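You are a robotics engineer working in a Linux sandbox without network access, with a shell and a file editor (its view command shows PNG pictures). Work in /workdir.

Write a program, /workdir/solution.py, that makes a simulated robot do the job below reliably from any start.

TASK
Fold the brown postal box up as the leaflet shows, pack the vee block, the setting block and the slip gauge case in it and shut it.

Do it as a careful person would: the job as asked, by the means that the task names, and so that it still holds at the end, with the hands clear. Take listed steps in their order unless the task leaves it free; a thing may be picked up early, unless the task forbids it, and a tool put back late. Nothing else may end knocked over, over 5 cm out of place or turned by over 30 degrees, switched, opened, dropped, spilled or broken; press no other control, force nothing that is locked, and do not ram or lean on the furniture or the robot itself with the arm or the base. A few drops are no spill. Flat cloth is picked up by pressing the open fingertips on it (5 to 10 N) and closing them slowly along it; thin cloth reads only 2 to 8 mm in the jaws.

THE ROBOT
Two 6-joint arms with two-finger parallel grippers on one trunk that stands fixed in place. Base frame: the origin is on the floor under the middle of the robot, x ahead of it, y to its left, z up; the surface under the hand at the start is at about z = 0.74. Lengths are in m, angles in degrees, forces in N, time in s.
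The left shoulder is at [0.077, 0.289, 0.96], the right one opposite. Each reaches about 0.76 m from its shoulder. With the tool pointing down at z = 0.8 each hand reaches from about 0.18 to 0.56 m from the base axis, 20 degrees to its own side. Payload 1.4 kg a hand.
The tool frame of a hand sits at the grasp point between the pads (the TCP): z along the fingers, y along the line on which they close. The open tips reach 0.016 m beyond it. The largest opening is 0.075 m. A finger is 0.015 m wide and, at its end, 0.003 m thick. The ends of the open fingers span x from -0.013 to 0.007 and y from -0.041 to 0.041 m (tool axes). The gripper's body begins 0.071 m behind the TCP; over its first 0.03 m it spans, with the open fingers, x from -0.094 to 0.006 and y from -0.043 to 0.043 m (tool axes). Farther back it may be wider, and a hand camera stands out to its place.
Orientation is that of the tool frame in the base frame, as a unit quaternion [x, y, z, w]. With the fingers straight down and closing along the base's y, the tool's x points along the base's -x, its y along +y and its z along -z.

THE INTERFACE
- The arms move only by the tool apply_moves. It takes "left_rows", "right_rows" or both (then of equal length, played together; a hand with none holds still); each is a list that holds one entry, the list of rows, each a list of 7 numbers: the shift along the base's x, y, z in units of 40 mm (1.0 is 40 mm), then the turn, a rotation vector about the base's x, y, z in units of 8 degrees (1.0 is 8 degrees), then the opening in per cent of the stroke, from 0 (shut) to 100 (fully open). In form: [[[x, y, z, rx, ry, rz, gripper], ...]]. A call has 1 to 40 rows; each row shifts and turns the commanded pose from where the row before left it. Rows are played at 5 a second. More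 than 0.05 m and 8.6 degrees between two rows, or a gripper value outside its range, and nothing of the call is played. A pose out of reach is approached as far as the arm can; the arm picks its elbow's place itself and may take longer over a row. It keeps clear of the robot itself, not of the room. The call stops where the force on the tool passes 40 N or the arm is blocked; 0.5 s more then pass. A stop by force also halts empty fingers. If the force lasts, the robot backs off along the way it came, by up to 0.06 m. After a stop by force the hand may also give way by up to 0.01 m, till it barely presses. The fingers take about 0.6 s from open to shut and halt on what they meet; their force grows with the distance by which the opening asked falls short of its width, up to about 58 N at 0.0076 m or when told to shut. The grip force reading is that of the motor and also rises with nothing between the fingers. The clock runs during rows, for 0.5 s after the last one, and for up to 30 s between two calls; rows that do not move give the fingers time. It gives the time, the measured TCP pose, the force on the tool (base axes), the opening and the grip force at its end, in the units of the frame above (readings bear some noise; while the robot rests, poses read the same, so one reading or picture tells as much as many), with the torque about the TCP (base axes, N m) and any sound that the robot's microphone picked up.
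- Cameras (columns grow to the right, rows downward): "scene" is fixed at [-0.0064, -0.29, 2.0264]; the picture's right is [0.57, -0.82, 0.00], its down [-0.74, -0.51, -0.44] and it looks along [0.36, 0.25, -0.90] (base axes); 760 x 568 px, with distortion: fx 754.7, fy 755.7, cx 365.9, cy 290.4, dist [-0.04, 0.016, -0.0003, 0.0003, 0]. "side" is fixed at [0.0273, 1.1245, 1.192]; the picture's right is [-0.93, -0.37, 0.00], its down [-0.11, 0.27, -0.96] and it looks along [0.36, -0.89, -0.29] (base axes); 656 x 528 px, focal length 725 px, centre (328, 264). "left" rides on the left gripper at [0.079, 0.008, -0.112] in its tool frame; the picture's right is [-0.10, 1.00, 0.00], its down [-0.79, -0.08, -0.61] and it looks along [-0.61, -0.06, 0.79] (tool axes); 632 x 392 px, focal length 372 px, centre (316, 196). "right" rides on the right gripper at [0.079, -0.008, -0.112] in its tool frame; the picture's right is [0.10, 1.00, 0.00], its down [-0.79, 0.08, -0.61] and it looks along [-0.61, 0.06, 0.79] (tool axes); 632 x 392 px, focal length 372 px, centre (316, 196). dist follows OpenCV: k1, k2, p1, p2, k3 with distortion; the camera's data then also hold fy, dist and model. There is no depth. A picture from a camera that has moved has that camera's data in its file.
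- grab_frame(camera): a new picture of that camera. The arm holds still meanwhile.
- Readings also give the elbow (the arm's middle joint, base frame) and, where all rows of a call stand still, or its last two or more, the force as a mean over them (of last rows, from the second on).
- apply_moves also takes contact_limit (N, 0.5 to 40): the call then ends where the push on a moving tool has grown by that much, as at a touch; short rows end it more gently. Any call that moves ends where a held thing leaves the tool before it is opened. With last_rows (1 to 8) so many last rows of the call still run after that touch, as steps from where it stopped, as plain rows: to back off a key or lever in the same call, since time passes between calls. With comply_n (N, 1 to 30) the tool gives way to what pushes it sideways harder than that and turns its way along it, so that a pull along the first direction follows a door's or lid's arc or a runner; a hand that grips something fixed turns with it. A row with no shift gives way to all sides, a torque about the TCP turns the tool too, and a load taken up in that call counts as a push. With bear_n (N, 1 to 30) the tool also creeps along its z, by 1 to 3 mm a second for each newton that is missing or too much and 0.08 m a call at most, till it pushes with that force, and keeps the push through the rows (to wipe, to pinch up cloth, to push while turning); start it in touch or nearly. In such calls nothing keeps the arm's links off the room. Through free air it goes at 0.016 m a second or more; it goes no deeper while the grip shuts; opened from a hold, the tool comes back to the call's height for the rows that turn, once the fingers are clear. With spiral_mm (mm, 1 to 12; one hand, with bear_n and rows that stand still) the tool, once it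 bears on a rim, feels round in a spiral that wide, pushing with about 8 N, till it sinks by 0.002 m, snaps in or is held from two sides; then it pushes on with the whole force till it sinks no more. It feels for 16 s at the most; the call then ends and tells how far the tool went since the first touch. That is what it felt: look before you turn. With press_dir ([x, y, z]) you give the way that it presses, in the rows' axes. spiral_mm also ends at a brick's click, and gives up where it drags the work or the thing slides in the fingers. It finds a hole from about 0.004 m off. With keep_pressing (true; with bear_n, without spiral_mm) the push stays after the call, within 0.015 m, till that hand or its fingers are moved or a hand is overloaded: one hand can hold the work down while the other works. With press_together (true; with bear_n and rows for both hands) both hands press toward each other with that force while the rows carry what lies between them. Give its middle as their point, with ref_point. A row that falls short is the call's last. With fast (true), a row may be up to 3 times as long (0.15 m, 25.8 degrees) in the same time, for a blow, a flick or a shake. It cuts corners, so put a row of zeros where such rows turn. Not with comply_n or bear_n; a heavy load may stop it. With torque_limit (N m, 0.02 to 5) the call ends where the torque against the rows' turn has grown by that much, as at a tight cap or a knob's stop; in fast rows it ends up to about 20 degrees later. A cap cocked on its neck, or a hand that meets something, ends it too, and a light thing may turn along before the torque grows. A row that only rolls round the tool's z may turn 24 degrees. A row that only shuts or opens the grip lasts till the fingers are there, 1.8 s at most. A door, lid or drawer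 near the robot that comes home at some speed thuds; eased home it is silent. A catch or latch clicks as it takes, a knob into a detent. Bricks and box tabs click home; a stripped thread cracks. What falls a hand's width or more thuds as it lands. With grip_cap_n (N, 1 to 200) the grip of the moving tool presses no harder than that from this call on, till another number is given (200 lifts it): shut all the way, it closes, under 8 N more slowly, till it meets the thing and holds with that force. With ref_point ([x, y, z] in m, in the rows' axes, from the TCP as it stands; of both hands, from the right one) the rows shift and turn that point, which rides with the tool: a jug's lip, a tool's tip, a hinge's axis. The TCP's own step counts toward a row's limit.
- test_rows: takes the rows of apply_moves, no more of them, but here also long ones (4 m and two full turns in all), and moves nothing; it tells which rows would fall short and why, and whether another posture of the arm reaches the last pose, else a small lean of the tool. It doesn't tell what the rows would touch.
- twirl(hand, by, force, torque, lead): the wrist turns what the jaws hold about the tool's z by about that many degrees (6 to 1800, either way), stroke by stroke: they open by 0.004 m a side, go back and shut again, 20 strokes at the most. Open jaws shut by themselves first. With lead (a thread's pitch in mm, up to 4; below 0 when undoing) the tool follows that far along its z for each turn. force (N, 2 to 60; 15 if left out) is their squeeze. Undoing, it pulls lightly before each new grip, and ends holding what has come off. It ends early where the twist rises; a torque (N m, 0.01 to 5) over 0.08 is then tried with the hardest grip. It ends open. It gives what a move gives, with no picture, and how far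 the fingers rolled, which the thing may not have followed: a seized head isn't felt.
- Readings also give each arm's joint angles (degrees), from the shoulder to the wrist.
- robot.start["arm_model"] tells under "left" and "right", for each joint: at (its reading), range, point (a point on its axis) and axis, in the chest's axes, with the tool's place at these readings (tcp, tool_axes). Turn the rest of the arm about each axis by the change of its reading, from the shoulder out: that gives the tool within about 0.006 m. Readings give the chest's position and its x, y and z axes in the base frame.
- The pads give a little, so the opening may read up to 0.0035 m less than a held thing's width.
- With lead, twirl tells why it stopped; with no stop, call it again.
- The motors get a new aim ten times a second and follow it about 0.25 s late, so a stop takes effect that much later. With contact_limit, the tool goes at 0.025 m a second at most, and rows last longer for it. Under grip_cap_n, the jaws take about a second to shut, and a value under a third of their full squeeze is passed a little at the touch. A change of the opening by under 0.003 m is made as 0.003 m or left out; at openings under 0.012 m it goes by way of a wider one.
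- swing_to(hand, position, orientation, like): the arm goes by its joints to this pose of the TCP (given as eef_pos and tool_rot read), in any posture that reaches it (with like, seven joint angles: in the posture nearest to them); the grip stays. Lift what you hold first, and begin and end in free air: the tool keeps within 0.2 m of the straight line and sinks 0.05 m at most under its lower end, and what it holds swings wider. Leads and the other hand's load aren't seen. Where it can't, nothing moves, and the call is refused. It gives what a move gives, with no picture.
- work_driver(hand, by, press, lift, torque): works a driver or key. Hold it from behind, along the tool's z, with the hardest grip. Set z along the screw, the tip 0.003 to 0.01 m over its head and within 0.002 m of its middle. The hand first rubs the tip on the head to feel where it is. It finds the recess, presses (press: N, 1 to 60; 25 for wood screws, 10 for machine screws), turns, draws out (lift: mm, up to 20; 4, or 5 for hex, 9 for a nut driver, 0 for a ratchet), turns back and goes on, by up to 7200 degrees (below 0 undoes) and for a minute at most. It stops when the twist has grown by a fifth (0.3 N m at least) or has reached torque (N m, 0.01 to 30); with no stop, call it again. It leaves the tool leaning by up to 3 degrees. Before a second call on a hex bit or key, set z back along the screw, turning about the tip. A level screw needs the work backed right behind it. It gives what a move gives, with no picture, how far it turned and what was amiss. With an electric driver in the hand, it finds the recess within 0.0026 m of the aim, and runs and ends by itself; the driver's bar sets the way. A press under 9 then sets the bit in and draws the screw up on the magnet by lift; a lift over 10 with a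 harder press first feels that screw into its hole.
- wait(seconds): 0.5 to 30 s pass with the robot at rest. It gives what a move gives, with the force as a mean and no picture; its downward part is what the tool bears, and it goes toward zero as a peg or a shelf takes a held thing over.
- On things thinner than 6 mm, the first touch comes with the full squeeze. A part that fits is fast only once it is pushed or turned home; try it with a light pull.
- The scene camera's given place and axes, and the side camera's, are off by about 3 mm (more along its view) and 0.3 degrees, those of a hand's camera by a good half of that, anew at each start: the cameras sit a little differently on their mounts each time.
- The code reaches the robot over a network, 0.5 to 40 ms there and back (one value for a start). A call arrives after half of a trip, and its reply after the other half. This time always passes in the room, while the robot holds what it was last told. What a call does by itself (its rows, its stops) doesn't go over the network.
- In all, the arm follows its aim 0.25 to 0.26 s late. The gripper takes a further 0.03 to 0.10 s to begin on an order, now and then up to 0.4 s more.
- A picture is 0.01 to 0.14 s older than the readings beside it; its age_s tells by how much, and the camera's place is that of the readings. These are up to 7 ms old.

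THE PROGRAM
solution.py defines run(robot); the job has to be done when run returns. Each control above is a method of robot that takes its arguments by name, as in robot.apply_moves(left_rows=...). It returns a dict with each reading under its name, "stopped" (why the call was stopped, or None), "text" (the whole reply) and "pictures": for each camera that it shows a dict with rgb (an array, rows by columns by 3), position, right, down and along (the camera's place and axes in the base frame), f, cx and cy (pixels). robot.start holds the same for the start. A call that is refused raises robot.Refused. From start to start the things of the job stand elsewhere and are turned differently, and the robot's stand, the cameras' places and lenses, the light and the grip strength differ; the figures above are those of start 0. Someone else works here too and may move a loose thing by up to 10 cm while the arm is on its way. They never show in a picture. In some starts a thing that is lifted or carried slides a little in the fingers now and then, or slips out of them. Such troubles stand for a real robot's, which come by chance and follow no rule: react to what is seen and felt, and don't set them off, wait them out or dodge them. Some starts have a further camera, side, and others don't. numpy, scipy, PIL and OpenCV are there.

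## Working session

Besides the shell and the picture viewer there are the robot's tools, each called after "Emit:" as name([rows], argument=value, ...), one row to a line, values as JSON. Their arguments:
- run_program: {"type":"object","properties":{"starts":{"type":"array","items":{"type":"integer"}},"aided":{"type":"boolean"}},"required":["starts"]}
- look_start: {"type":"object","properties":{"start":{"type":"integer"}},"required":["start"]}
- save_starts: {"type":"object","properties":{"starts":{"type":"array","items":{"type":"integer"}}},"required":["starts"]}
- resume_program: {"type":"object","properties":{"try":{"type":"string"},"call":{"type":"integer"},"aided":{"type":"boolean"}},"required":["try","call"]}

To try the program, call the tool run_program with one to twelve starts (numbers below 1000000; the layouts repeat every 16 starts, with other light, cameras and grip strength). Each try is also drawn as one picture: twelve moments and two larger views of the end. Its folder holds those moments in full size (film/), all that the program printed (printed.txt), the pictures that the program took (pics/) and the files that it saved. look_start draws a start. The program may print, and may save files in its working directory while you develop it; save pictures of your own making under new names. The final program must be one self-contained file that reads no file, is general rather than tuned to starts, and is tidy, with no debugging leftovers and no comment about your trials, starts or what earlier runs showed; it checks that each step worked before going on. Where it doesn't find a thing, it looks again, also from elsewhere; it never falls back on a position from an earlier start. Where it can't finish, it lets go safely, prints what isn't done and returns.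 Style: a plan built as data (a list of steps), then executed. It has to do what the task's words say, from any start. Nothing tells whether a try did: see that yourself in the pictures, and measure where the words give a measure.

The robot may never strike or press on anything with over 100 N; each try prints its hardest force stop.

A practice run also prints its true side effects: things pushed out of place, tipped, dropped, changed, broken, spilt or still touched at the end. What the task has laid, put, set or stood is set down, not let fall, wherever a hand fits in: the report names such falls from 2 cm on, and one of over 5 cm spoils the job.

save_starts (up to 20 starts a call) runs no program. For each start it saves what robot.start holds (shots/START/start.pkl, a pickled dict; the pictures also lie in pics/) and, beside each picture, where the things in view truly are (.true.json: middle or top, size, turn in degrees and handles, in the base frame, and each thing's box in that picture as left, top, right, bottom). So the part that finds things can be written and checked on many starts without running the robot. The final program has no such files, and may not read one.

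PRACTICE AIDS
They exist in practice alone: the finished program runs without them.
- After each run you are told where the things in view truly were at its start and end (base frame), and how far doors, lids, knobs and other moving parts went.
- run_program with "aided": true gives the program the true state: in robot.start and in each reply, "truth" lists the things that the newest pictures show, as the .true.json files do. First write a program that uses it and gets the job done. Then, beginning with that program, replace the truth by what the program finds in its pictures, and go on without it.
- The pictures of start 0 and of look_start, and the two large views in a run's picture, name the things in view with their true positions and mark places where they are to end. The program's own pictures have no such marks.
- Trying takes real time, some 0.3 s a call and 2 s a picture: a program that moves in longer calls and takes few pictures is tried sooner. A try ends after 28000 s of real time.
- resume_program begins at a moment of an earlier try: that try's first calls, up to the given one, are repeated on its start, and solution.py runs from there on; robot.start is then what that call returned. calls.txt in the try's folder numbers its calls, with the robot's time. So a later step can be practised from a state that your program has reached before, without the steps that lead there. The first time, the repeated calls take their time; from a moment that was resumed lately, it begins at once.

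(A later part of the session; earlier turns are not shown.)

```bash
cd /workdir && ls && wc -l dev/*.py
```

```text
__pycache__
dev
geo.py
pics
runs
shots
solution.py
start0
util.py
v
   168 dev/core.py
    14 dev/feas.py
   112 dev/finding.py
    41 dev/ident.py
   385 dev/job.py
    14 dev/maps.py
    51 dev/mock.py
   151 dev/model.py
    18 dev/mont.py
   387 dev/motion.py
   314 dev/moves.py
    10 dev/replay.py
    63 dev/shape.py
     9 dev/state.py
   296 dev/vision.py
   120 dev/xp.py
  2153 total
```

```bash
cd /workdir && cat dev/core.py dev/model.py
```

```text
import math
import re
from contextlib import suppress
from functools import lru_cache, partial
from itertools import product
from typing import Callable, NamedTuple

import cv2
import numpy as np
from scipy.sparse.csgraph import dijkstra
from scipy.spatial.distance import cdist
from scipy.spatial.transform import Rotation
from scipy.ndimage import map_coordinates

HANDS = ('left', 'right')
TABLE_Z = 0.74
CARD = 0.003
TIP = 0.016
STROKE = 0.075
UP = np.array([0.0, 0.0, 1.0])
DOWN = np.diag([-1.0, 1.0, -1.0])
rad, deg = np.radians, np.degrees


def spin(vector):
    angle = math.hypot(*vector) + 1e-12
    K = cross_matrix(vector) / angle
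    return np.eye(3) + math.sin(angle) * K + (1 - math.cos(angle)) * K @ K


def unspin(R):
    return Rotation.from_matrix(R).as_rotvec()


def about(axis, degrees):
    return spin(np.array(axis, float) * rad(degrees))


def Rx(d): return about((1, 0, 0), d)
def Ry(d): return about((0, 1, 0), d)
def Rz(d): return about((0, 0, 1), d)


def unit(v):
    v = np.asarray(v, float)
    return v / np.maximum(np.linalg.norm(v, axis=-1, keepdims=True), 1e-12)


def wrap(a):
    return (a + np.pi) % (2 * np.pi) - np.pi


def orthonormal(R):
    u, _, vt = np.linalg.svd(R)
    return u @ vt


def cross_matrix(a):
    return np.array([[0, -a[2], a[1]], [a[2], 0, -a[0]], [-a[1], a[0], 0]])


def other(hand):
    return HANDS[1 - HANDS.index(hand)]


def frame_at(x, y, yaw, height=0.0):
    return Rz(deg(yaw)), np.array([x, y, TABLE_Z + height])


def put(frame, points):
    return points @ frame[0].T + frame[1]


def relative(frame, to):
    return to[0].T @ frame[0], to[0].T @ (frame[1] - to[1])


def ramp(values, zero, one):
    return np.clip((values - zero) / (one - zero), 0, 1)


def climb(score, x, steps, halvings=3):
    """Climb to a top of the score, one coordinate at a time, in ever shorter steps."""
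    x, best = np.array(x, float), score(x)
    for scale in 0.5 ** np.arange(halvings + 1):
        for _ in range(8):
            before = best
            for step in np.vstack([np.diag(steps), -np.diag(steps)]) * scale:
                while (value := score(x + step)) > best:
                    x, best = x + step, value
            if best == before:
                break
    return best, x


class Trouble(Exception):
    """A step did not work."""


class Chain:
    """Kinematics of one arm."""

    def __init__(self, model, chest):
        self.used = [i for i, r in enumerate(model['range']) if r[1] > r[0]]
        self.q0 = rad(np.array(model['at'])[self.used])
        self.limits = rad(np.array(model['range'])[self.used])
        self.points = np.array(model['point'])[self.used] + chest
        self.axes = unit(np.array(model['axis'])[self.used])
        self.p0 = np.array(model['tcp']) + chest
        self.R0 = orthonormal(np.array(model['tool_axes']).T)
        self.K = np.array([cross_matrix(a) for a in self.axes])
        self.KK = self.K @ self.K
        a, b = self.axes[4], self.axes[5]
        s = np.linalg.lstsq(np.c_[a, -b], self.points[5] - self.points[4], rcond=None)[0]
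        wrist = self.points[5] + s[1] * b
        self.wrist = self.R0.T @ (wrist - self.p0)
        self.foot = self.points[0] * [1, 1, 0]
        side = unit(self.axes[1] * [1, 1, 0])
        out = np.cross(side, UP)
        flat = lambda p: complex((p - self.foot) @ out, p[2])
        self.shoulder = flat(self.points[1])
        self.links = np.diff([flat(p) for p in (*self.points[1:4], wrist)])
        self.azimuth0 = np.arctan2(out[1], out[0])
        self.bend0 = np.arcsin(self.R0[:, 2] @ side)
        along = unit(self.R0[:, 2] - side * (self.R0[:, 2] @ side))
        self.pitch0 = np.arctan2(along[2], along @ out)
        hinge = np.cross(along, side)
        self.roll0 = np.arctan2(hinge @ self.R0[:, 1], hinge @ self.R0[:, 0])
        self.signs = np.sign([self.axes[0, 2], -1, -self.axes[2] @ side, -self.axes[3] @ side,
                              self.axes[4] @ hinge, -self.axes[5] @ self.R0[:, 2]])

    def forward(self, q):
        """Tool place and axes, and each joint's point and axis, for rows of joint angles."""
        q = np.asarray(q, float)
        R = np.broadcast_to(np.eye(3), q.shape[:-1] + (3, 3))
        t = np.zeros(q.shape[:-1] + (3,))
        points, axes = [], []
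        for i in range(6):
            points.append(R @ self.points[i] + t)
            axes.append(R @ self.axes[i])
            d = (q[..., i] - self.q0[i])[..., None, None]
            R = R @ (np.eye(3) + np.sin(d) * self.K[i] + (1 - np.cos(d)) * self.KK[i])
            t = points[-1] - R @ self.points[i]
        return R @ self.p0 + t, R @ self.R0, np.stack(points, -2), np.stack(axes, -2)

    def inverse(self, p, R):
        """Elbow-up joint angles for rows of poses, and how far each lies beyond the arm's length."""
        wrist = p + R @ self.wrist
        azimuth = np.arctan2(wrist[..., 1] - self.foot[1], wrist[..., 0] - self.foot[0])
        out = np.stack([np.cos(azimuth), np.sin(azimuth), 0 * azimuth], -1)
        side = np.cross(UP, out)
        z = R[..., :, 2]
        lean = np.clip((z * side).sum(-1), -1, 1)
        along = unit(z - side * lean[..., None])
        pitch = wrap(np.arctan2(along[..., 2], (along * out).sum(-1)) - self.pitch0)
        hinge = np.cross(along, side)
        roll = np.arctan2((hinge * R[..., :, 1]).sum(-1), (hinge * R[..., :, 0]).sum(-1))
        span = (((wrist - self.foot) * out).sum(-1) + 1j * wrist[..., 2]
                - self.links[2] * np.exp(1j * pitch) - self.shoulder)
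        a, b = np.abs(self.links[:2])
        d = np.clip(np.abs(span), abs(a - b) + 1e-4, a + b - 1e-6)
        upper = np.angle(span) + np.arccos((a * a + d * d - b * b) / (2 * a * d))
        fore = np.angle(span) - np.arccos((b * b + d * d - a * a) / (2 * b * d))
        upper, fore = wrap(upper - np.angle(self.links[0])), wrap(fore - np.angle(self.links[1]))
        change = np.stack([azimuth - self.azimuth0, upper, fore - upper, pitch - fore,
                           np.arcsin(lean) - self.bend0, roll - self.roll0], -1)
        middle = self.limits.mean(1)
        return middle + wrap(self.q0 + self.signs * change - middle), np.abs(span) - d
from core import *


def mirrored(half):
    return half + [(-u, v) for u, v in half[::-1]]


def flipped(points):
    return [(-u, v) for u, v in points[::-1]]


# The blank in mm, as it lies flat: u runs across it, v towards the lid. name: (parent, crease, outline)
PANELS = {
    'base': (None, None, mirrored([(81.5, -71.5), (81.5, 71.5)])),
    'front': ('base', ((81.5, -71.5), (-81.5, -71.5)), mirrored([(81.5, -109.7), (81.5, -71.5)])),
    'top': ('front', ((79, -109.7), (-79, -109.7)), mirrored([(79, -116.4), (79, -109.7)])),
    'inner': ('top', ((79, -116.4), (-79, -116.4)),
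              mirrored([(28, -152), (30, -155), (60, -155), (62, -152), (77, -152), (79, -116.4)])),
    'back': ('base', ((-81.5, 71.5), (81.5, 71.5)), mirrored([(81.5, 71.5), (81.5, 109.5)])),
    'lid': ('back', ((-77, 109.5), (77, 109.5)), mirrored([(77, 109.5), (77, 114), (77, 238), (77, 242.8)])),
    'flap': ('lid', ((-72, 242.8), (72, 242.8)), mirrored([(72, 242.8), (61, 273)])),
}
for _name, _parent, _crease, _outline in (
        ('side', 'base', [(81.5, 68.1), (81.5, -68.1)], [(81.5, -68.1), (119.7, -68.1), (119.7, 68.1), (81.5, 68.1)]),
        ('front ear', 'side+', [(118, -68.1), (84.5, -68.1)],
         [(84.5, -68.1), (84.5, -117), (108, -117), (118, -97), (118, -68.1)]),
        ('back ear', 'side+', [(84.5, 68.1), (118, 68.1)],
         [(84.5, 68.1), (118, 68.1), (118, 96), (109, 115.3), (84.5, 115.3)]),
        ('wing', 'lid', [(77, 238), (77, 114)],
         [(77, 114), (85, 119), (95, 129), (102, 139), (107, 150), (107, 226), (77, 238)])):
    PANELS[_name + '+'] = (_parent, _crease, _outline)
    PANELS[_name + '-'] = (_parent.replace('+', '-'), flipped(_crease), flipped(_outline))
SLOTS = [[(27, -62.8), (63, -62.8), (63, -66.8), (27, -66.8)], [(-63, -62.8), (-27, -62.8), (-27, -66.8), (-63, -66.8)]]
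CREASES = [name for name in PANELS if name != 'base']
NAMES = list(PANELS)


class Item(NamedTuple):
    """A thing to pack: its size (mm), weight (N), colour, how light it is, and its place in the box (mm)."""
    size: tuple
    weight: float
    colour: str
    shade: int
    slot: tuple

    def bounds(self):
        return np.array(self.size) * [[-0.0005, -0.0005, 0], [0.0005, 0.0005, 0.001]]

    def corners(self):
        return np.array(list(product(*self.bounds().T)))

    def period(self):
        """The turn after which it looks much the same."""
        return np.pi if self.size[0] > 1.2 * self.size[1] else np.pi / 2


ITEMS = {'vee block': Item((45, 40, 25), 2.5, 'steel', -1, (38, -20)),
         'setting block': Item((60, 40, 20), 3.0, 'steel', 1, (-31, -20)),
         'slip gauge case': Item((72, 44, 22), 1.5, 'wood', 0, (0, 37))}
LEAFLET = np.array([[-0.21, 0, -0.02], [0.21, 0.3, 0]])
LEAFLET_LEAN = 60


def on_blank(points):
    points = np.array(points, float) / 1000
    return np.concatenate([points, np.full(points.shape[:-1] + (1,), CARD / 2)], -1)


HINGES = {name: (on_blank(PANELS[name][1]).mean(0), unit(np.diff(on_blank(PANELS[name][1]), axis=0)[0]))
          for name in CREASES}


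@lru_cache(4096)
def bend(name, angle):
    middle, way = HINGES[name]
    turn = about(way, angle)
    return turn, middle - turn @ middle


def panel_frame(name, angles):
    """A panel's turn and shift from the flat blank, in the box's frame."""
    if name == 'base':
        return np.eye(3), np.zeros(3)
    (R, t), (turn, shift) = panel_frame(PANELS[name][0], angles), bend(name, angles.get(name, 0.0))
    return R @ turn, R @ shift + t


def fold(angles):
    return {name: panel_frame(name, angles) for name in NAMES}


def carries(crease, name):
    while name is not None and name != crease:
        name = PANELS[name][0]
    return name is not None


def edge_samples(step=0.004):
    """Points along all edges: place, direction, panel, and the crease they lie on (0 for a cut edge)."""
    rows = []
    for i, name in enumerate(NAMES):
        loops = [PANELS[name][2]] + (SLOTS if name == 'base' else [])
        for loop in map(on_blank, loops):
            for a, b in zip(loop, np.roll(loop, -1, 0)):
                length = np.linalg.norm(b - a)
                if length < 0.0038:
                    continue
                n = max(1, round(length / step))
                for p in a + (b - a) * ((np.arange(n) + 0.5) / n)[:, None]:
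                    on = 0
                    for k, other in enumerate(NAMES[1:], 1):
                        if name in (other, PANELS[other][0]):
                            c, d = on_blank(PANELS[other][1])
                            s = np.clip((p - c) @ (d - c) / ((d - c) @ (d - c)), 0, 1)
                            if np.linalg.norm(c + s * (d - c) - p) < 0.0006:
                                on = k
                    if on in (0, i):
                        rows.append((p, (b - a) / length, i, on))
    return [np.array(column) for column in zip(*rows)]


EDGE_POINT, EDGE_WAY, EDGE_PANEL, EDGE_CREASE = edge_samples()
CARRIES = np.array([[carries(crease, name) for crease in CREASES] for name in NAMES])
HULLS = [cv2.convexHull(on_blank(PANELS[name][2])[:, :2].astype(np.float32))[:, 0].astype(float) for name in NAMES]
SLABS = [np.array([(u, v, z) for u, v in hull for z in (0, CARD)]) for hull in HULLS]


def slabs(pose, angles):
    """The corners of every panel, in the base frame."""
    frame, placed = frame_at(*pose), fold(angles)
    return [put(frame, put(placed[name], slab)) for name, slab in zip(NAMES, SLABS)]


def inside(hull, points):
    """How far points lie inside a convex outline (below zero outside)."""
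    ways = unit(np.roll(hull, -1, 0) - hull)
    d = points[..., None, :] - hull
    return (ways[:, 0] * d[..., 1] - ways[:, 1] * d[..., 0]).min(-1)


def first_panel(placed, eye, rays):
    """For rays from the eye (box frame): how many ray lengths away the first panel is, and which it is."""
    nearest, which = np.full(len(rays), np.inf), np.full(len(rays), -1)
    for i, name in enumerate(NAMES):
        R, t = placed[name]
        origin, d = R.T @ (eye - t), rays @ R
        with np.errstate(divide='ignore', invalid='ignore'):
            s = (CARD / 2 + np.sign(origin[2] - CARD / 2) * CARD / 2 - origin[2]) / d[:, 2]
            hit = (s > 0) & (s < nearest) & (inside(HULLS[i], origin[:2] + s[:, None] * d[:, :2]) > 0)
        nearest[hit], which[hit] = s[hit], i
    return nearest, which
```

```bash
cd /workdir && cat dev/motion.py
```

```text
from finding import *

LAG = rad([0.35, 1.1, 0.8, 0.7, 0.75, 0.65])
STIFFNESS = np.array([80.0, 80, 80, 10, 10, 10])
ROOMY = 16


class Key(NamedTuple):
    """A pose on a hand's way: the point between the fingertips, the tool's axes, and how to get there."""
    tip: np.ndarray
    R: np.ndarray
    opening: float
    push: np.ndarray = np.zeros(3)
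    twist: np.ndarray = np.zeros(3)
    pace: float = 1.0
    pause: int = 0
    note: str = ''
    squeeze: float = 30.0

    def within(self, frame):
        R, t = frame
        return self._replace(tip=R @ self.tip + t, R=R @ self.R, push=R @ self.push, twist=R @ self.twist)

    def but(self, opening=None, back=0.0, shift=(0, 0, 0), **changes):
        """A plain key near this one; lengths in mm."""
        return Key(self.tip + (np.array(shift) - back * self.R[:, 2]) / 1000, self.R,
                   self.opening if opening is None else opening / 1000, **{'squeeze': self.squeeze, **changes})


# Where each hand waits, with its camera on the middle of the table.
LOOKOUTS = {'left': Key(np.array([0.31, 0.39, 0.96]), Rz(-72) @ Ry(-15) @ DOWN, STROKE),
            'right': Key(np.array([0.29, -0.30, 0.96]), Rz(66) @ Ry(-24) @ DOWN, STROKE)}


def columns(keys, *fields):
    return [np.array([getattr(key, field) for key in keys]) for field in fields]


class Arm:
    def __init__(self, name, start):
        self.name = name
        self.chain = Chain(start['arm_model'][name], np.array(start['chest position']))
        self.read(start)
        self.forget()

    def read(self, reply):
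        coarse = rad(np.array(reply[self.name + '_joint angles'])[self.chain.used])
        p, R, points, axes = self.chain.forward(coarse)
        J = np.cross(axes, p - points).T
        miss = np.array(reply[self.name + '_eef_pos']) - p
        self.q = coarse + J.T @ np.linalg.solve(J @ J.T + 0.01 * np.eye(3), miss)
        self.opening = reply[self.name + '_gripper_width']

    def forget(self):
        """Take the measured pose for the commanded one."""
        self.goal, self.command, self.grip = self.q, self.chain.forward(self.q)[:2], self.opening
        self.lag, self.key = np.zeros(6), None

    def realign(self):
        """In free air, a hand far off its goal shows that the robot's command has been shifted. True if so."""
        (p, R), (wanted_p, wanted_R) = self.chain.forward(self.q)[:2], self.chain.forward(self.goal)[:2]
        if math.dist(p, wanted_p) < 0.006 and np.linalg.norm(unspin(R @ wanted_R.T)) < rad(2):
            return False
        self.command = (self.command[0] + p - wanted_p, R @ wanted_R.T @ self.command[1])
        return True

    def friction(self, q):
        p, R, points, axes = self.chain.forward(q)
        masses = np.vstack([points[2:], p + R @ [-0.04, 0, -0.09]]) - points[1]
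        load = [12.5, 7.25, 2.25, 4, 6] @ np.cross(masses, UP) @ axes[1]
        return LAG * [1, 0.55 + abs(load) / 14, 1, 1, 1, 1]

    def row(self, q, opening, longest):
        """The row that brings the joints to q in spite of their friction."""
        self.lag = np.clip(self.lag + (q - self.goal) / rad(0.2), -1, 1) if (q != self.goal).any() else self.lag
        p, R = self.chain.forward(np.clip(q + self.lag * self.friction(q), *(self.chain.limits + [0.02, -0.02]).T))[:2]
        shift, turn = p - self.command[0], deg(unspin(R @ self.command[1].T))
        shift *= min(1, longest * 0.049 / (np.linalg.norm(shift) + 1e-12))
        turn *= min(1, longest * 8.5 / (np.linalg.norm(turn) + 1e-12))
        self.goal, self.grip = q, opening
        self.command = (self.command[0] + shift, spin(rad(turn)) @ self.command[1])
        return [*(shift / 0.04).tolist(), *(turn / 8).tolist(), float(np.clip(opening / STROKE * 100, 0, 100))]


class Body:
    """Moves the arms to true poses, allowing for the errors of their readings and the softness of their joints."""

    def __init__(self, robot):
        self.robot = robot
        self.arms = {hand: Arm(hand, robot.start) for hand in HANDS}
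        self.world = World({hand: arm.chain for hand, arm in self.arms.items()})
        self.casts, self.blocks, self.table = {}, {}, None
        self.reply, self.laden, self.heard, self.offset = robot.start, None, '', np.zeros(3)

    def take(self, reply):
        self.reply = reply
        self.heard += ' '.join(re.findall(r'heard:.*', reply['text']))
        for arm in self.arms.values():
            arm.read(reply)

    def view(self, camera, reply=None):
        reply, arm = reply or self.robot.grab_frame(camera=camera), self.arms.get(camera)
        view = View(camera, reply['pictures'][camera], arm and arm.q, self.casts.get(camera))
        self.casts[camera] = view.cast
        self.world.aim(view)
        view.hide(block_corners(np.eye(3), 0, CHEST))
        for hand in HANDS:
            for solid in arm_solids(self.balls(hand), 0.002 if hand == camera else 0.012):
                view.hide(solid)
        return view

    def key_at(self, hand, q):
        p, R = self.world.arm(hand, q)[:2]
        return Key(p + TIP * R[:, 2], R, self.arms[hand].grip)

    def measured(self, hand):
        return self.key_at(hand, self.arms[hand].q)

    def wanted(self, hand):
        return self.arms[hand].key or self.key_at(hand, self.arms[hand].goal)

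    def readings(self, hand, tip, R):
        """The joint readings at true poses, and how far each lies beyond the arm's length."""
        turn, shift = self.world.foot(hand)
        q, over = self.arms[hand].chain.inverse((tip - TIP * R[..., 2] - shift) @ turn, turn.T @ R)
        return q - self.world.joint_error(hand), over

    def solve(self, hand, tip, R, push=None, twist=None):
        """Joint angles to ask for, and by how many degrees they keep within their ranges."""
        chain = self.arms[hand].chain
        asked, over = self.readings(hand, tip, R)
        if push is not None:
            points, axes = self.world.arm(hand, asked)[2:]
            moments = np.cross(tip[..., None, :] - points, push[..., None, :]) + twist[..., None, :]
            asked = asked + (moments * axes).sum(-1) / STIFFNESS
        margin = deg(np.minimum(asked - chain.limits[:, 0], chain.limits[:, 1] - asked)) - [0, 0, 18, 0, 0, 0]
        return asked, np.where(over > 1e-5, -20 - 1000 * over, margin.min(-1) - 2)

    def joints(self, hand, keys):
        return self.solve(hand, *columns(keys, 'tip', 'R', 'push', 'twist'))

    def balls(self, hand, q=None, opening=None):
        arm = self.arms[hand]
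        q, opening = (arm.q, arm.opening) if q is None else (q, opening)
        return arm_balls(arm.chain, self.world.arm(hand, q), opening)

    def told_balls(self, hand, q, opening):
        """The arm as the robot's own guard against collisions sees it."""
        chain = self.arms[hand].chain
        return arm_balls(chain, chain.forward(q), opening)

    def claim(self, hand):
        """The room that an arm takes now."""
        return np.stack([self.balls(hand), self.told_balls(hand, self.arms[hand].goal, self.arms[hand].grip)])

    def gaps(self, hand, asked, opening, partner=None, centres=None, box=None, touch=None):
        """Room to spare, in mm, for each row of joint angles. The fingers may meet the panels in `touch`."""
        told = self.told_balls(hand, asked, opening)
        centres = self.balls(hand, asked, opening) if centres is None else centres
        column = self.arms[hand].chain.foot + [[0, 0, 0.8], [0, 0, 1.0]]
        (Rb, tb), placed = box or (self.world.box(), fold(self.world.angles()))
        far = BALL_DEPTH > (0 if touch is None else 0.05)
        apart, radii = centres[:, far], RADII[far]
        gaps = {'table': apart[..., 2] - radii - TABLE_Z + 0.002,
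                'box': panel_gaps(placed, (apart - tb) @ Rb) - radii + 0.004,
                'chest': np.minimum(block_gaps(CHEST, told) - 0.021, block_gaps(CHEST, centres) - 0.005) - RADII,
                'shoulder': (block_gaps(column, told) - RADII)[:, :HAND_COUNT] - 0.075,
                'upper arm': np.linalg.norm(told[:, HAND_COUNT - 1, None] - told[:, -2:], axis=-1) - 0.085}
        if touch is not None:
            near = ~far & (BALL_DEPTH > 0.005)
            others = [name for name in NAMES if name not in touch]
            gaps['fingers'] = 3 * (panel_gaps(placed, (centres[:, near] - tb) @ Rb, others) - RADII[near])
            low = centres[..., 2] < TABLE_Z + 0.008
            gaps['edge'] = np.where(low, inside(self.table, centres[..., :2]) - 0.004, 1)
        for name, (R, t, bounds) in self.blocks.items():
            gap = block_gaps(bounds, (centres - t) @ R) - RADII
            gaps[name] = gap - 0.012 if name == 'leaflet' else 2 * gap
        if partner is not None:
            gaps['other arm'] = arm_gaps(centres, told, partner)[:, None]
        return {name: 1000 * gap.min(-1) for name, gap in gaps.items()}

    def play(self, hand, way, **options):
        """Play rows of (joint angles, opening)."""
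        arm = self.arms[hand]
        while way:
            rows = [arm.row(*step, 3 if 'fast' in options else 1) for step in way[:40]]
            self.take(self.robot.apply_moves(**{hand + '_rows': [rows]}, **options))
            stopped = self.reply['stopped'] or ('a hand fell short' if 'out of reach' in self.reply['text'] else '')
            if stopped:
                arm.forget()
                if self.laden or 'left the tool' not in stopped:
                    raise Trouble(stopped)
            row = re.search(r'row (\d+)', stopped)
            way = way[max(1, int(row[1])) if row else 40:]

    def follow(self, hand, keys):
        """Go through keys on straight lines."""
        rows = [self.wanted(hand)]
        for b in keys:
            a = rows[-1]
            turn = unspin(b.R @ a.R.T)
            count = math.ceil(max(math.dist(a.tip, b.tip) / 0.012, deg(np.linalg.norm(turn)) / 5.5,
                                  math.dist(a.push, b.push) / 3, 0.01) / b.pace)
            rows += [Key(a.tip + s * (b.tip - a.tip), spin(s * turn) @ a.R, *(x + s * (y - x) for x, y in zip(a[2:5], b[2:5])))
                     for s in np.arange(1, count) / count] + [b] * (1 + b.pause)
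        q, margin = self.joints(hand, rows[1:])
        if margin.min() < -2:
            raise Trouble(f'out of reach of the {hand} hand')
        self.play(hand, [(angles, key.opening) for angles, key in zip(q, rows[1:])], grip_cap_n=keys[-1].squeeze)
        self.arms[hand].key = keys[-1]

    def settle(self, hand):
        """Nudge the joints that friction holds off their goals."""
        arm = self.arms[hand]
        for _ in range(2):
            if np.linalg.norm(self.measured(hand).tip - self.key_at(hand, arm.goal).tip) < 0.0015:
                break
            miss = arm.goal - arm.q
            grow = np.where(miss * arm.lag > 0, np.minimum(np.abs(miss) / arm.friction(arm.q), 1), 0)
            arm.lag = np.where(np.abs(miss) > rad(0.12), np.sign(miss) * (1 + grow), 0)
            self.play(hand, [(arm.goal, arm.grip)] * 2)

    def trim(self, hand):
        """Make up for the sag under a load."""
        goal, shift = self.wanted(hand), np.zeros(3)
        for _ in range(3):
            miss = goal.tip - self.offset - self.measured(hand).tip
            if np.linalg.norm(miss) < 0.003:
                break
            shift += 0.8 * miss
            self.follow(hand, [goal._replace(tip=goal.tip + shift, pause=1)])
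        self.offset = self.offset + shift

    def feel(self, hand):
        """Take over where the edge that a finger pushes on has turned out to be."""
        way = unit(self.wanted(hand).push * [1, 1, 0])
        self.offset = way * np.clip((self.measured(hand).tip - self.wanted(hand).tip) @ way, -0.008, 0.008)

    def pinched(self, hand):
        if not 0.0007 < self.arms[hand].opening < 0.012:
            raise Trouble('the fingers did not close on the card')

    def gripped(self, hand):
        if not 0.034 < self.arms[hand].opening < 0.049:
            raise Trouble('the fingers did not close on the item')
        self.laden = hand

    def set_down(self, hand):
        self.gripped(hand)
        self.laden = None

    def perform(self, hand, keys):
        """Go through keys given in the box's frame, and at each note do what it names."""
        part, self.offset = [], np.zeros(3)
        for key, after in zip(keys, [*keys[1:], None]):
            R, t = self.world.box()
            part.append(key.within((R, t + self.offset)))
            if key.note or after is None or after.squeeze != key.squeeze:
                self.follow(hand, part)
                part = []
            if key.note:
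                getattr(self, key.note)(hand)

    def route(self, hand, key):
        """Joint angles at the corners of a free way to the key."""
        arm, partner = self.arms[hand], self.claim(other(hand))
        here, box = self.key_at(hand, arm.goal), (self.world.box(), fold(self.world.angles()))
        opening = max(arm.grip, key.opening)

        def room(q, opening=opening):
            return np.min(list(self.gaps(hand, q, opening, partner, box=box).values()), axis=0)

        side = 1 if hand == 'left' else -1
        vias = [k.but(back=back, shift=shift) for k in (here, key)
                for back, shift in ((40, (0, 0, 20)), (0, (0, 0, 70)), (0, (-30, 0, 150)), (0, (0, 90 * side, 60)))]
        q, margin = self.joints(hand, [key, *vias, LOOKOUTS[hand]])
        if margin[0] < -1:
            raise Trouble(f'out of reach of the {hand} hand')
        nodes = np.vstack([arm.goal, q[margin >= -1]])
        chance = np.random.default_rng(0)
        pairs = chance.integers(len(nodes), size=(40, 2))
        nodes = np.vstack([nodes, np.clip(nodes[pairs].mean(1) + chance.normal(0, 0.3, (40, 6)),
                                          *(arm.chain.limits + [0.1, -0.1]).T)])
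        ends = room(nodes)
        keep = (ends > ROOMY) | (np.arange(len(nodes)) < 2)
        nodes, ends = nodes[keep], np.minimum(ends[keep] - 2, ROOMY)
        lengths = cdist(nodes, nodes, 'seuclidean', V=[0.3, 0.3, 0.3, 1, 1, 2]) + 0.3
        while True:
            total, before = dijkstra(lengths, indices=1, return_predecessors=True)
            if np.isinf(total[0]):
                raise Trouble(f'no free way for the {hand} hand')
            chain = [0]
            while chain[-1] != 1:
                chain.append(before[chain[-1]])
            for a, b in zip(chain, chain[1:]):
                s = np.linspace(0, 1, 5 + int(lengths[a, b] * 9))
                need = np.minimum(np.minimum(ends[a] + 25 * s, ends[b] + 25 * (1 - s)), ROOMY)
                if (room(nodes[a] + s[:, None] * (nodes[b] - nodes[a])) < need).any():
                    lengths[a, b] = lengths[b, a] = 0
                    break
            else:
                return nodes[chain]

    def travel(self, hand, key):
        """Go to a key through free air."""
        self.world.reset(self.world.at[hand + ' slack'], 0, SLACK)
        corners, rows = self.route(hand, key), []
        for a, b in zip(corners, corners[1:]):
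            p, R = self.arms[hand].chain.forward(np.linspace(a, b, 11))[:2]
            turns = deg(np.linalg.norm(unspin(R[1:] @ R[:-1].transpose(0, 2, 1)), axis=1))
            count = math.ceil(10 * max(np.linalg.norm(np.diff(p, axis=0), axis=1).max() / 0.05, turns.max() / 13)) + 1
            rows += [a + s * (b - a) for s in np.minimum((np.arange(count) + 0.5) / (count - 1 + 1e-9), 1)]
        self.play(hand, [(q, key.opening) for q in rows + rows[-1:]], fast=True)
        if self.arms[hand].realign():
            self.play(hand, [(rows[-1], key.opening)] * 2)
        self.arms[hand].key = key

    def park(self, hand):
        if self.arms[hand].key is not LOOKOUTS[hand]:
            self.travel(hand, LOOKOUTS[hand])

    def rate(self, hand, options, box, touch, partner=None):
        """The room, in mm or degrees, that a hand has in each way of doing a thing, and the room that it takes."""
        (Rb, tb), count = box[0], len(options)
        tip, R, opening, push, twist = (np.array([[key[i] for key in keys] for _, keys in options]) for i in range(5))
        tip, R = tip @ Rb.T + tb, Rb @ R
        asked, margin = self.solve(hand, tip, R, push @ Rb.T, twist @ Rb.T)
        room = np.where(np.abs(np.diff(asked[..., 5], axis=1)).max(1, initial=0) < 2.6, margin.min(1), -90)
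        claims, self.why = [None] * count, ['joints'] * count
        for i in np.flatnonzero(room > 0):
            centres = self.balls(hand, self.readings(hand, tip[i], R[i])[0], opening[i])
            gaps = {'joints': room[i], **self.gaps(hand, asked[i], opening[i], partner, centres, box, touch)}
            self.why[i] = min(gaps, key=lambda name: gaps[name].min())
            room[i] = gaps[self.why[i]].min()
            claims[i] = np.concatenate([centres, self.told_balls(hand, asked[i], opening[i])])
        return room, claims

    def choose(self, options, holds=None, hands=HANDS, frame=None, angles=None, touch=NAMES):
        """The best of several (cost, keys in the box's frame) ways to do one thing, and to hold the box meanwhile."""
        box = (frame or self.world.box(), fold({**self.world.angles(), **(angles or {})}))
        best = Choice(-np.inf, -np.inf, None, None, None)
        for hand in hands:
            idle = other(hand)
            q = self.joints(idle, [LOOKOUTS[idle]])[0][0]
            waiting = None if holds else np.stack([self.balls(idle, q, STROKE), self.told_balls(idle, q, STROKE)])
            room, claims = self.rate(hand, options, box, touch, waiting)
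            worth, why = merit(room, [cost for cost, _ in options]), self.why
            order = np.argsort(-worth)
            if not holds or worth.max() <= 0:
                best = max(best, Choice(worth.max(), room[order[0]], hand, order[0], None, why[order[0]]))
                continue
            own, taken = self.rate(idle, holds, box, ())
            free = np.flatnonzero(own > 0)
            held = np.array([[half[-1] for half in np.split(taken[k], 2)] for k in free])
            for i in order[:40 * bool(len(free))]:
                if worth[i] <= max(best.merit, 0):
                    break
                left = np.minimum(np.minimum(own[free], room[i]), 1000 * arm_gaps(held[:, 0], held[:, 1], claims[i]))
                both = merit(left, [options[i][0] + holds[k][0] for k in free])
                k = both.argmax()
                if both[k] > best.merit:
                    best = Choice(both[k], left[k], hand, i, holds[free[k]][1], f'{why[i]} {room[i]:.0f}')
        return best


class Choice(NamedTuple):
    merit: float
    room: float
    hand: str
    index: int
    hold: list
    why: str = ''


def arm_gaps(centres, told, partner):
    """The room between rows of one arm's postures and all that the other claims, truly and to the robot's guard."""
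    gaps = []
    for mine, theirs, spare in zip((centres, told), np.split(partner, 2), (0.008, 0.018)):
        between = cdist(mine[:, COARSE].reshape(-1, 3), theirs[:, COARSE].reshape(-1, 3))
        between = (between - np.tile(RADII[COARSE], len(theirs))).min(1).reshape(len(mine), -1)
        gaps.append((between - RADII[COARSE]).min(1) - spare)
    return np.minimum(*gaps)


def merit(room, cost):
    """Above zero where there is room at all."""
    return np.where(room > 0, 100 + np.minimum(room, ROOMY) - cost, room)
```

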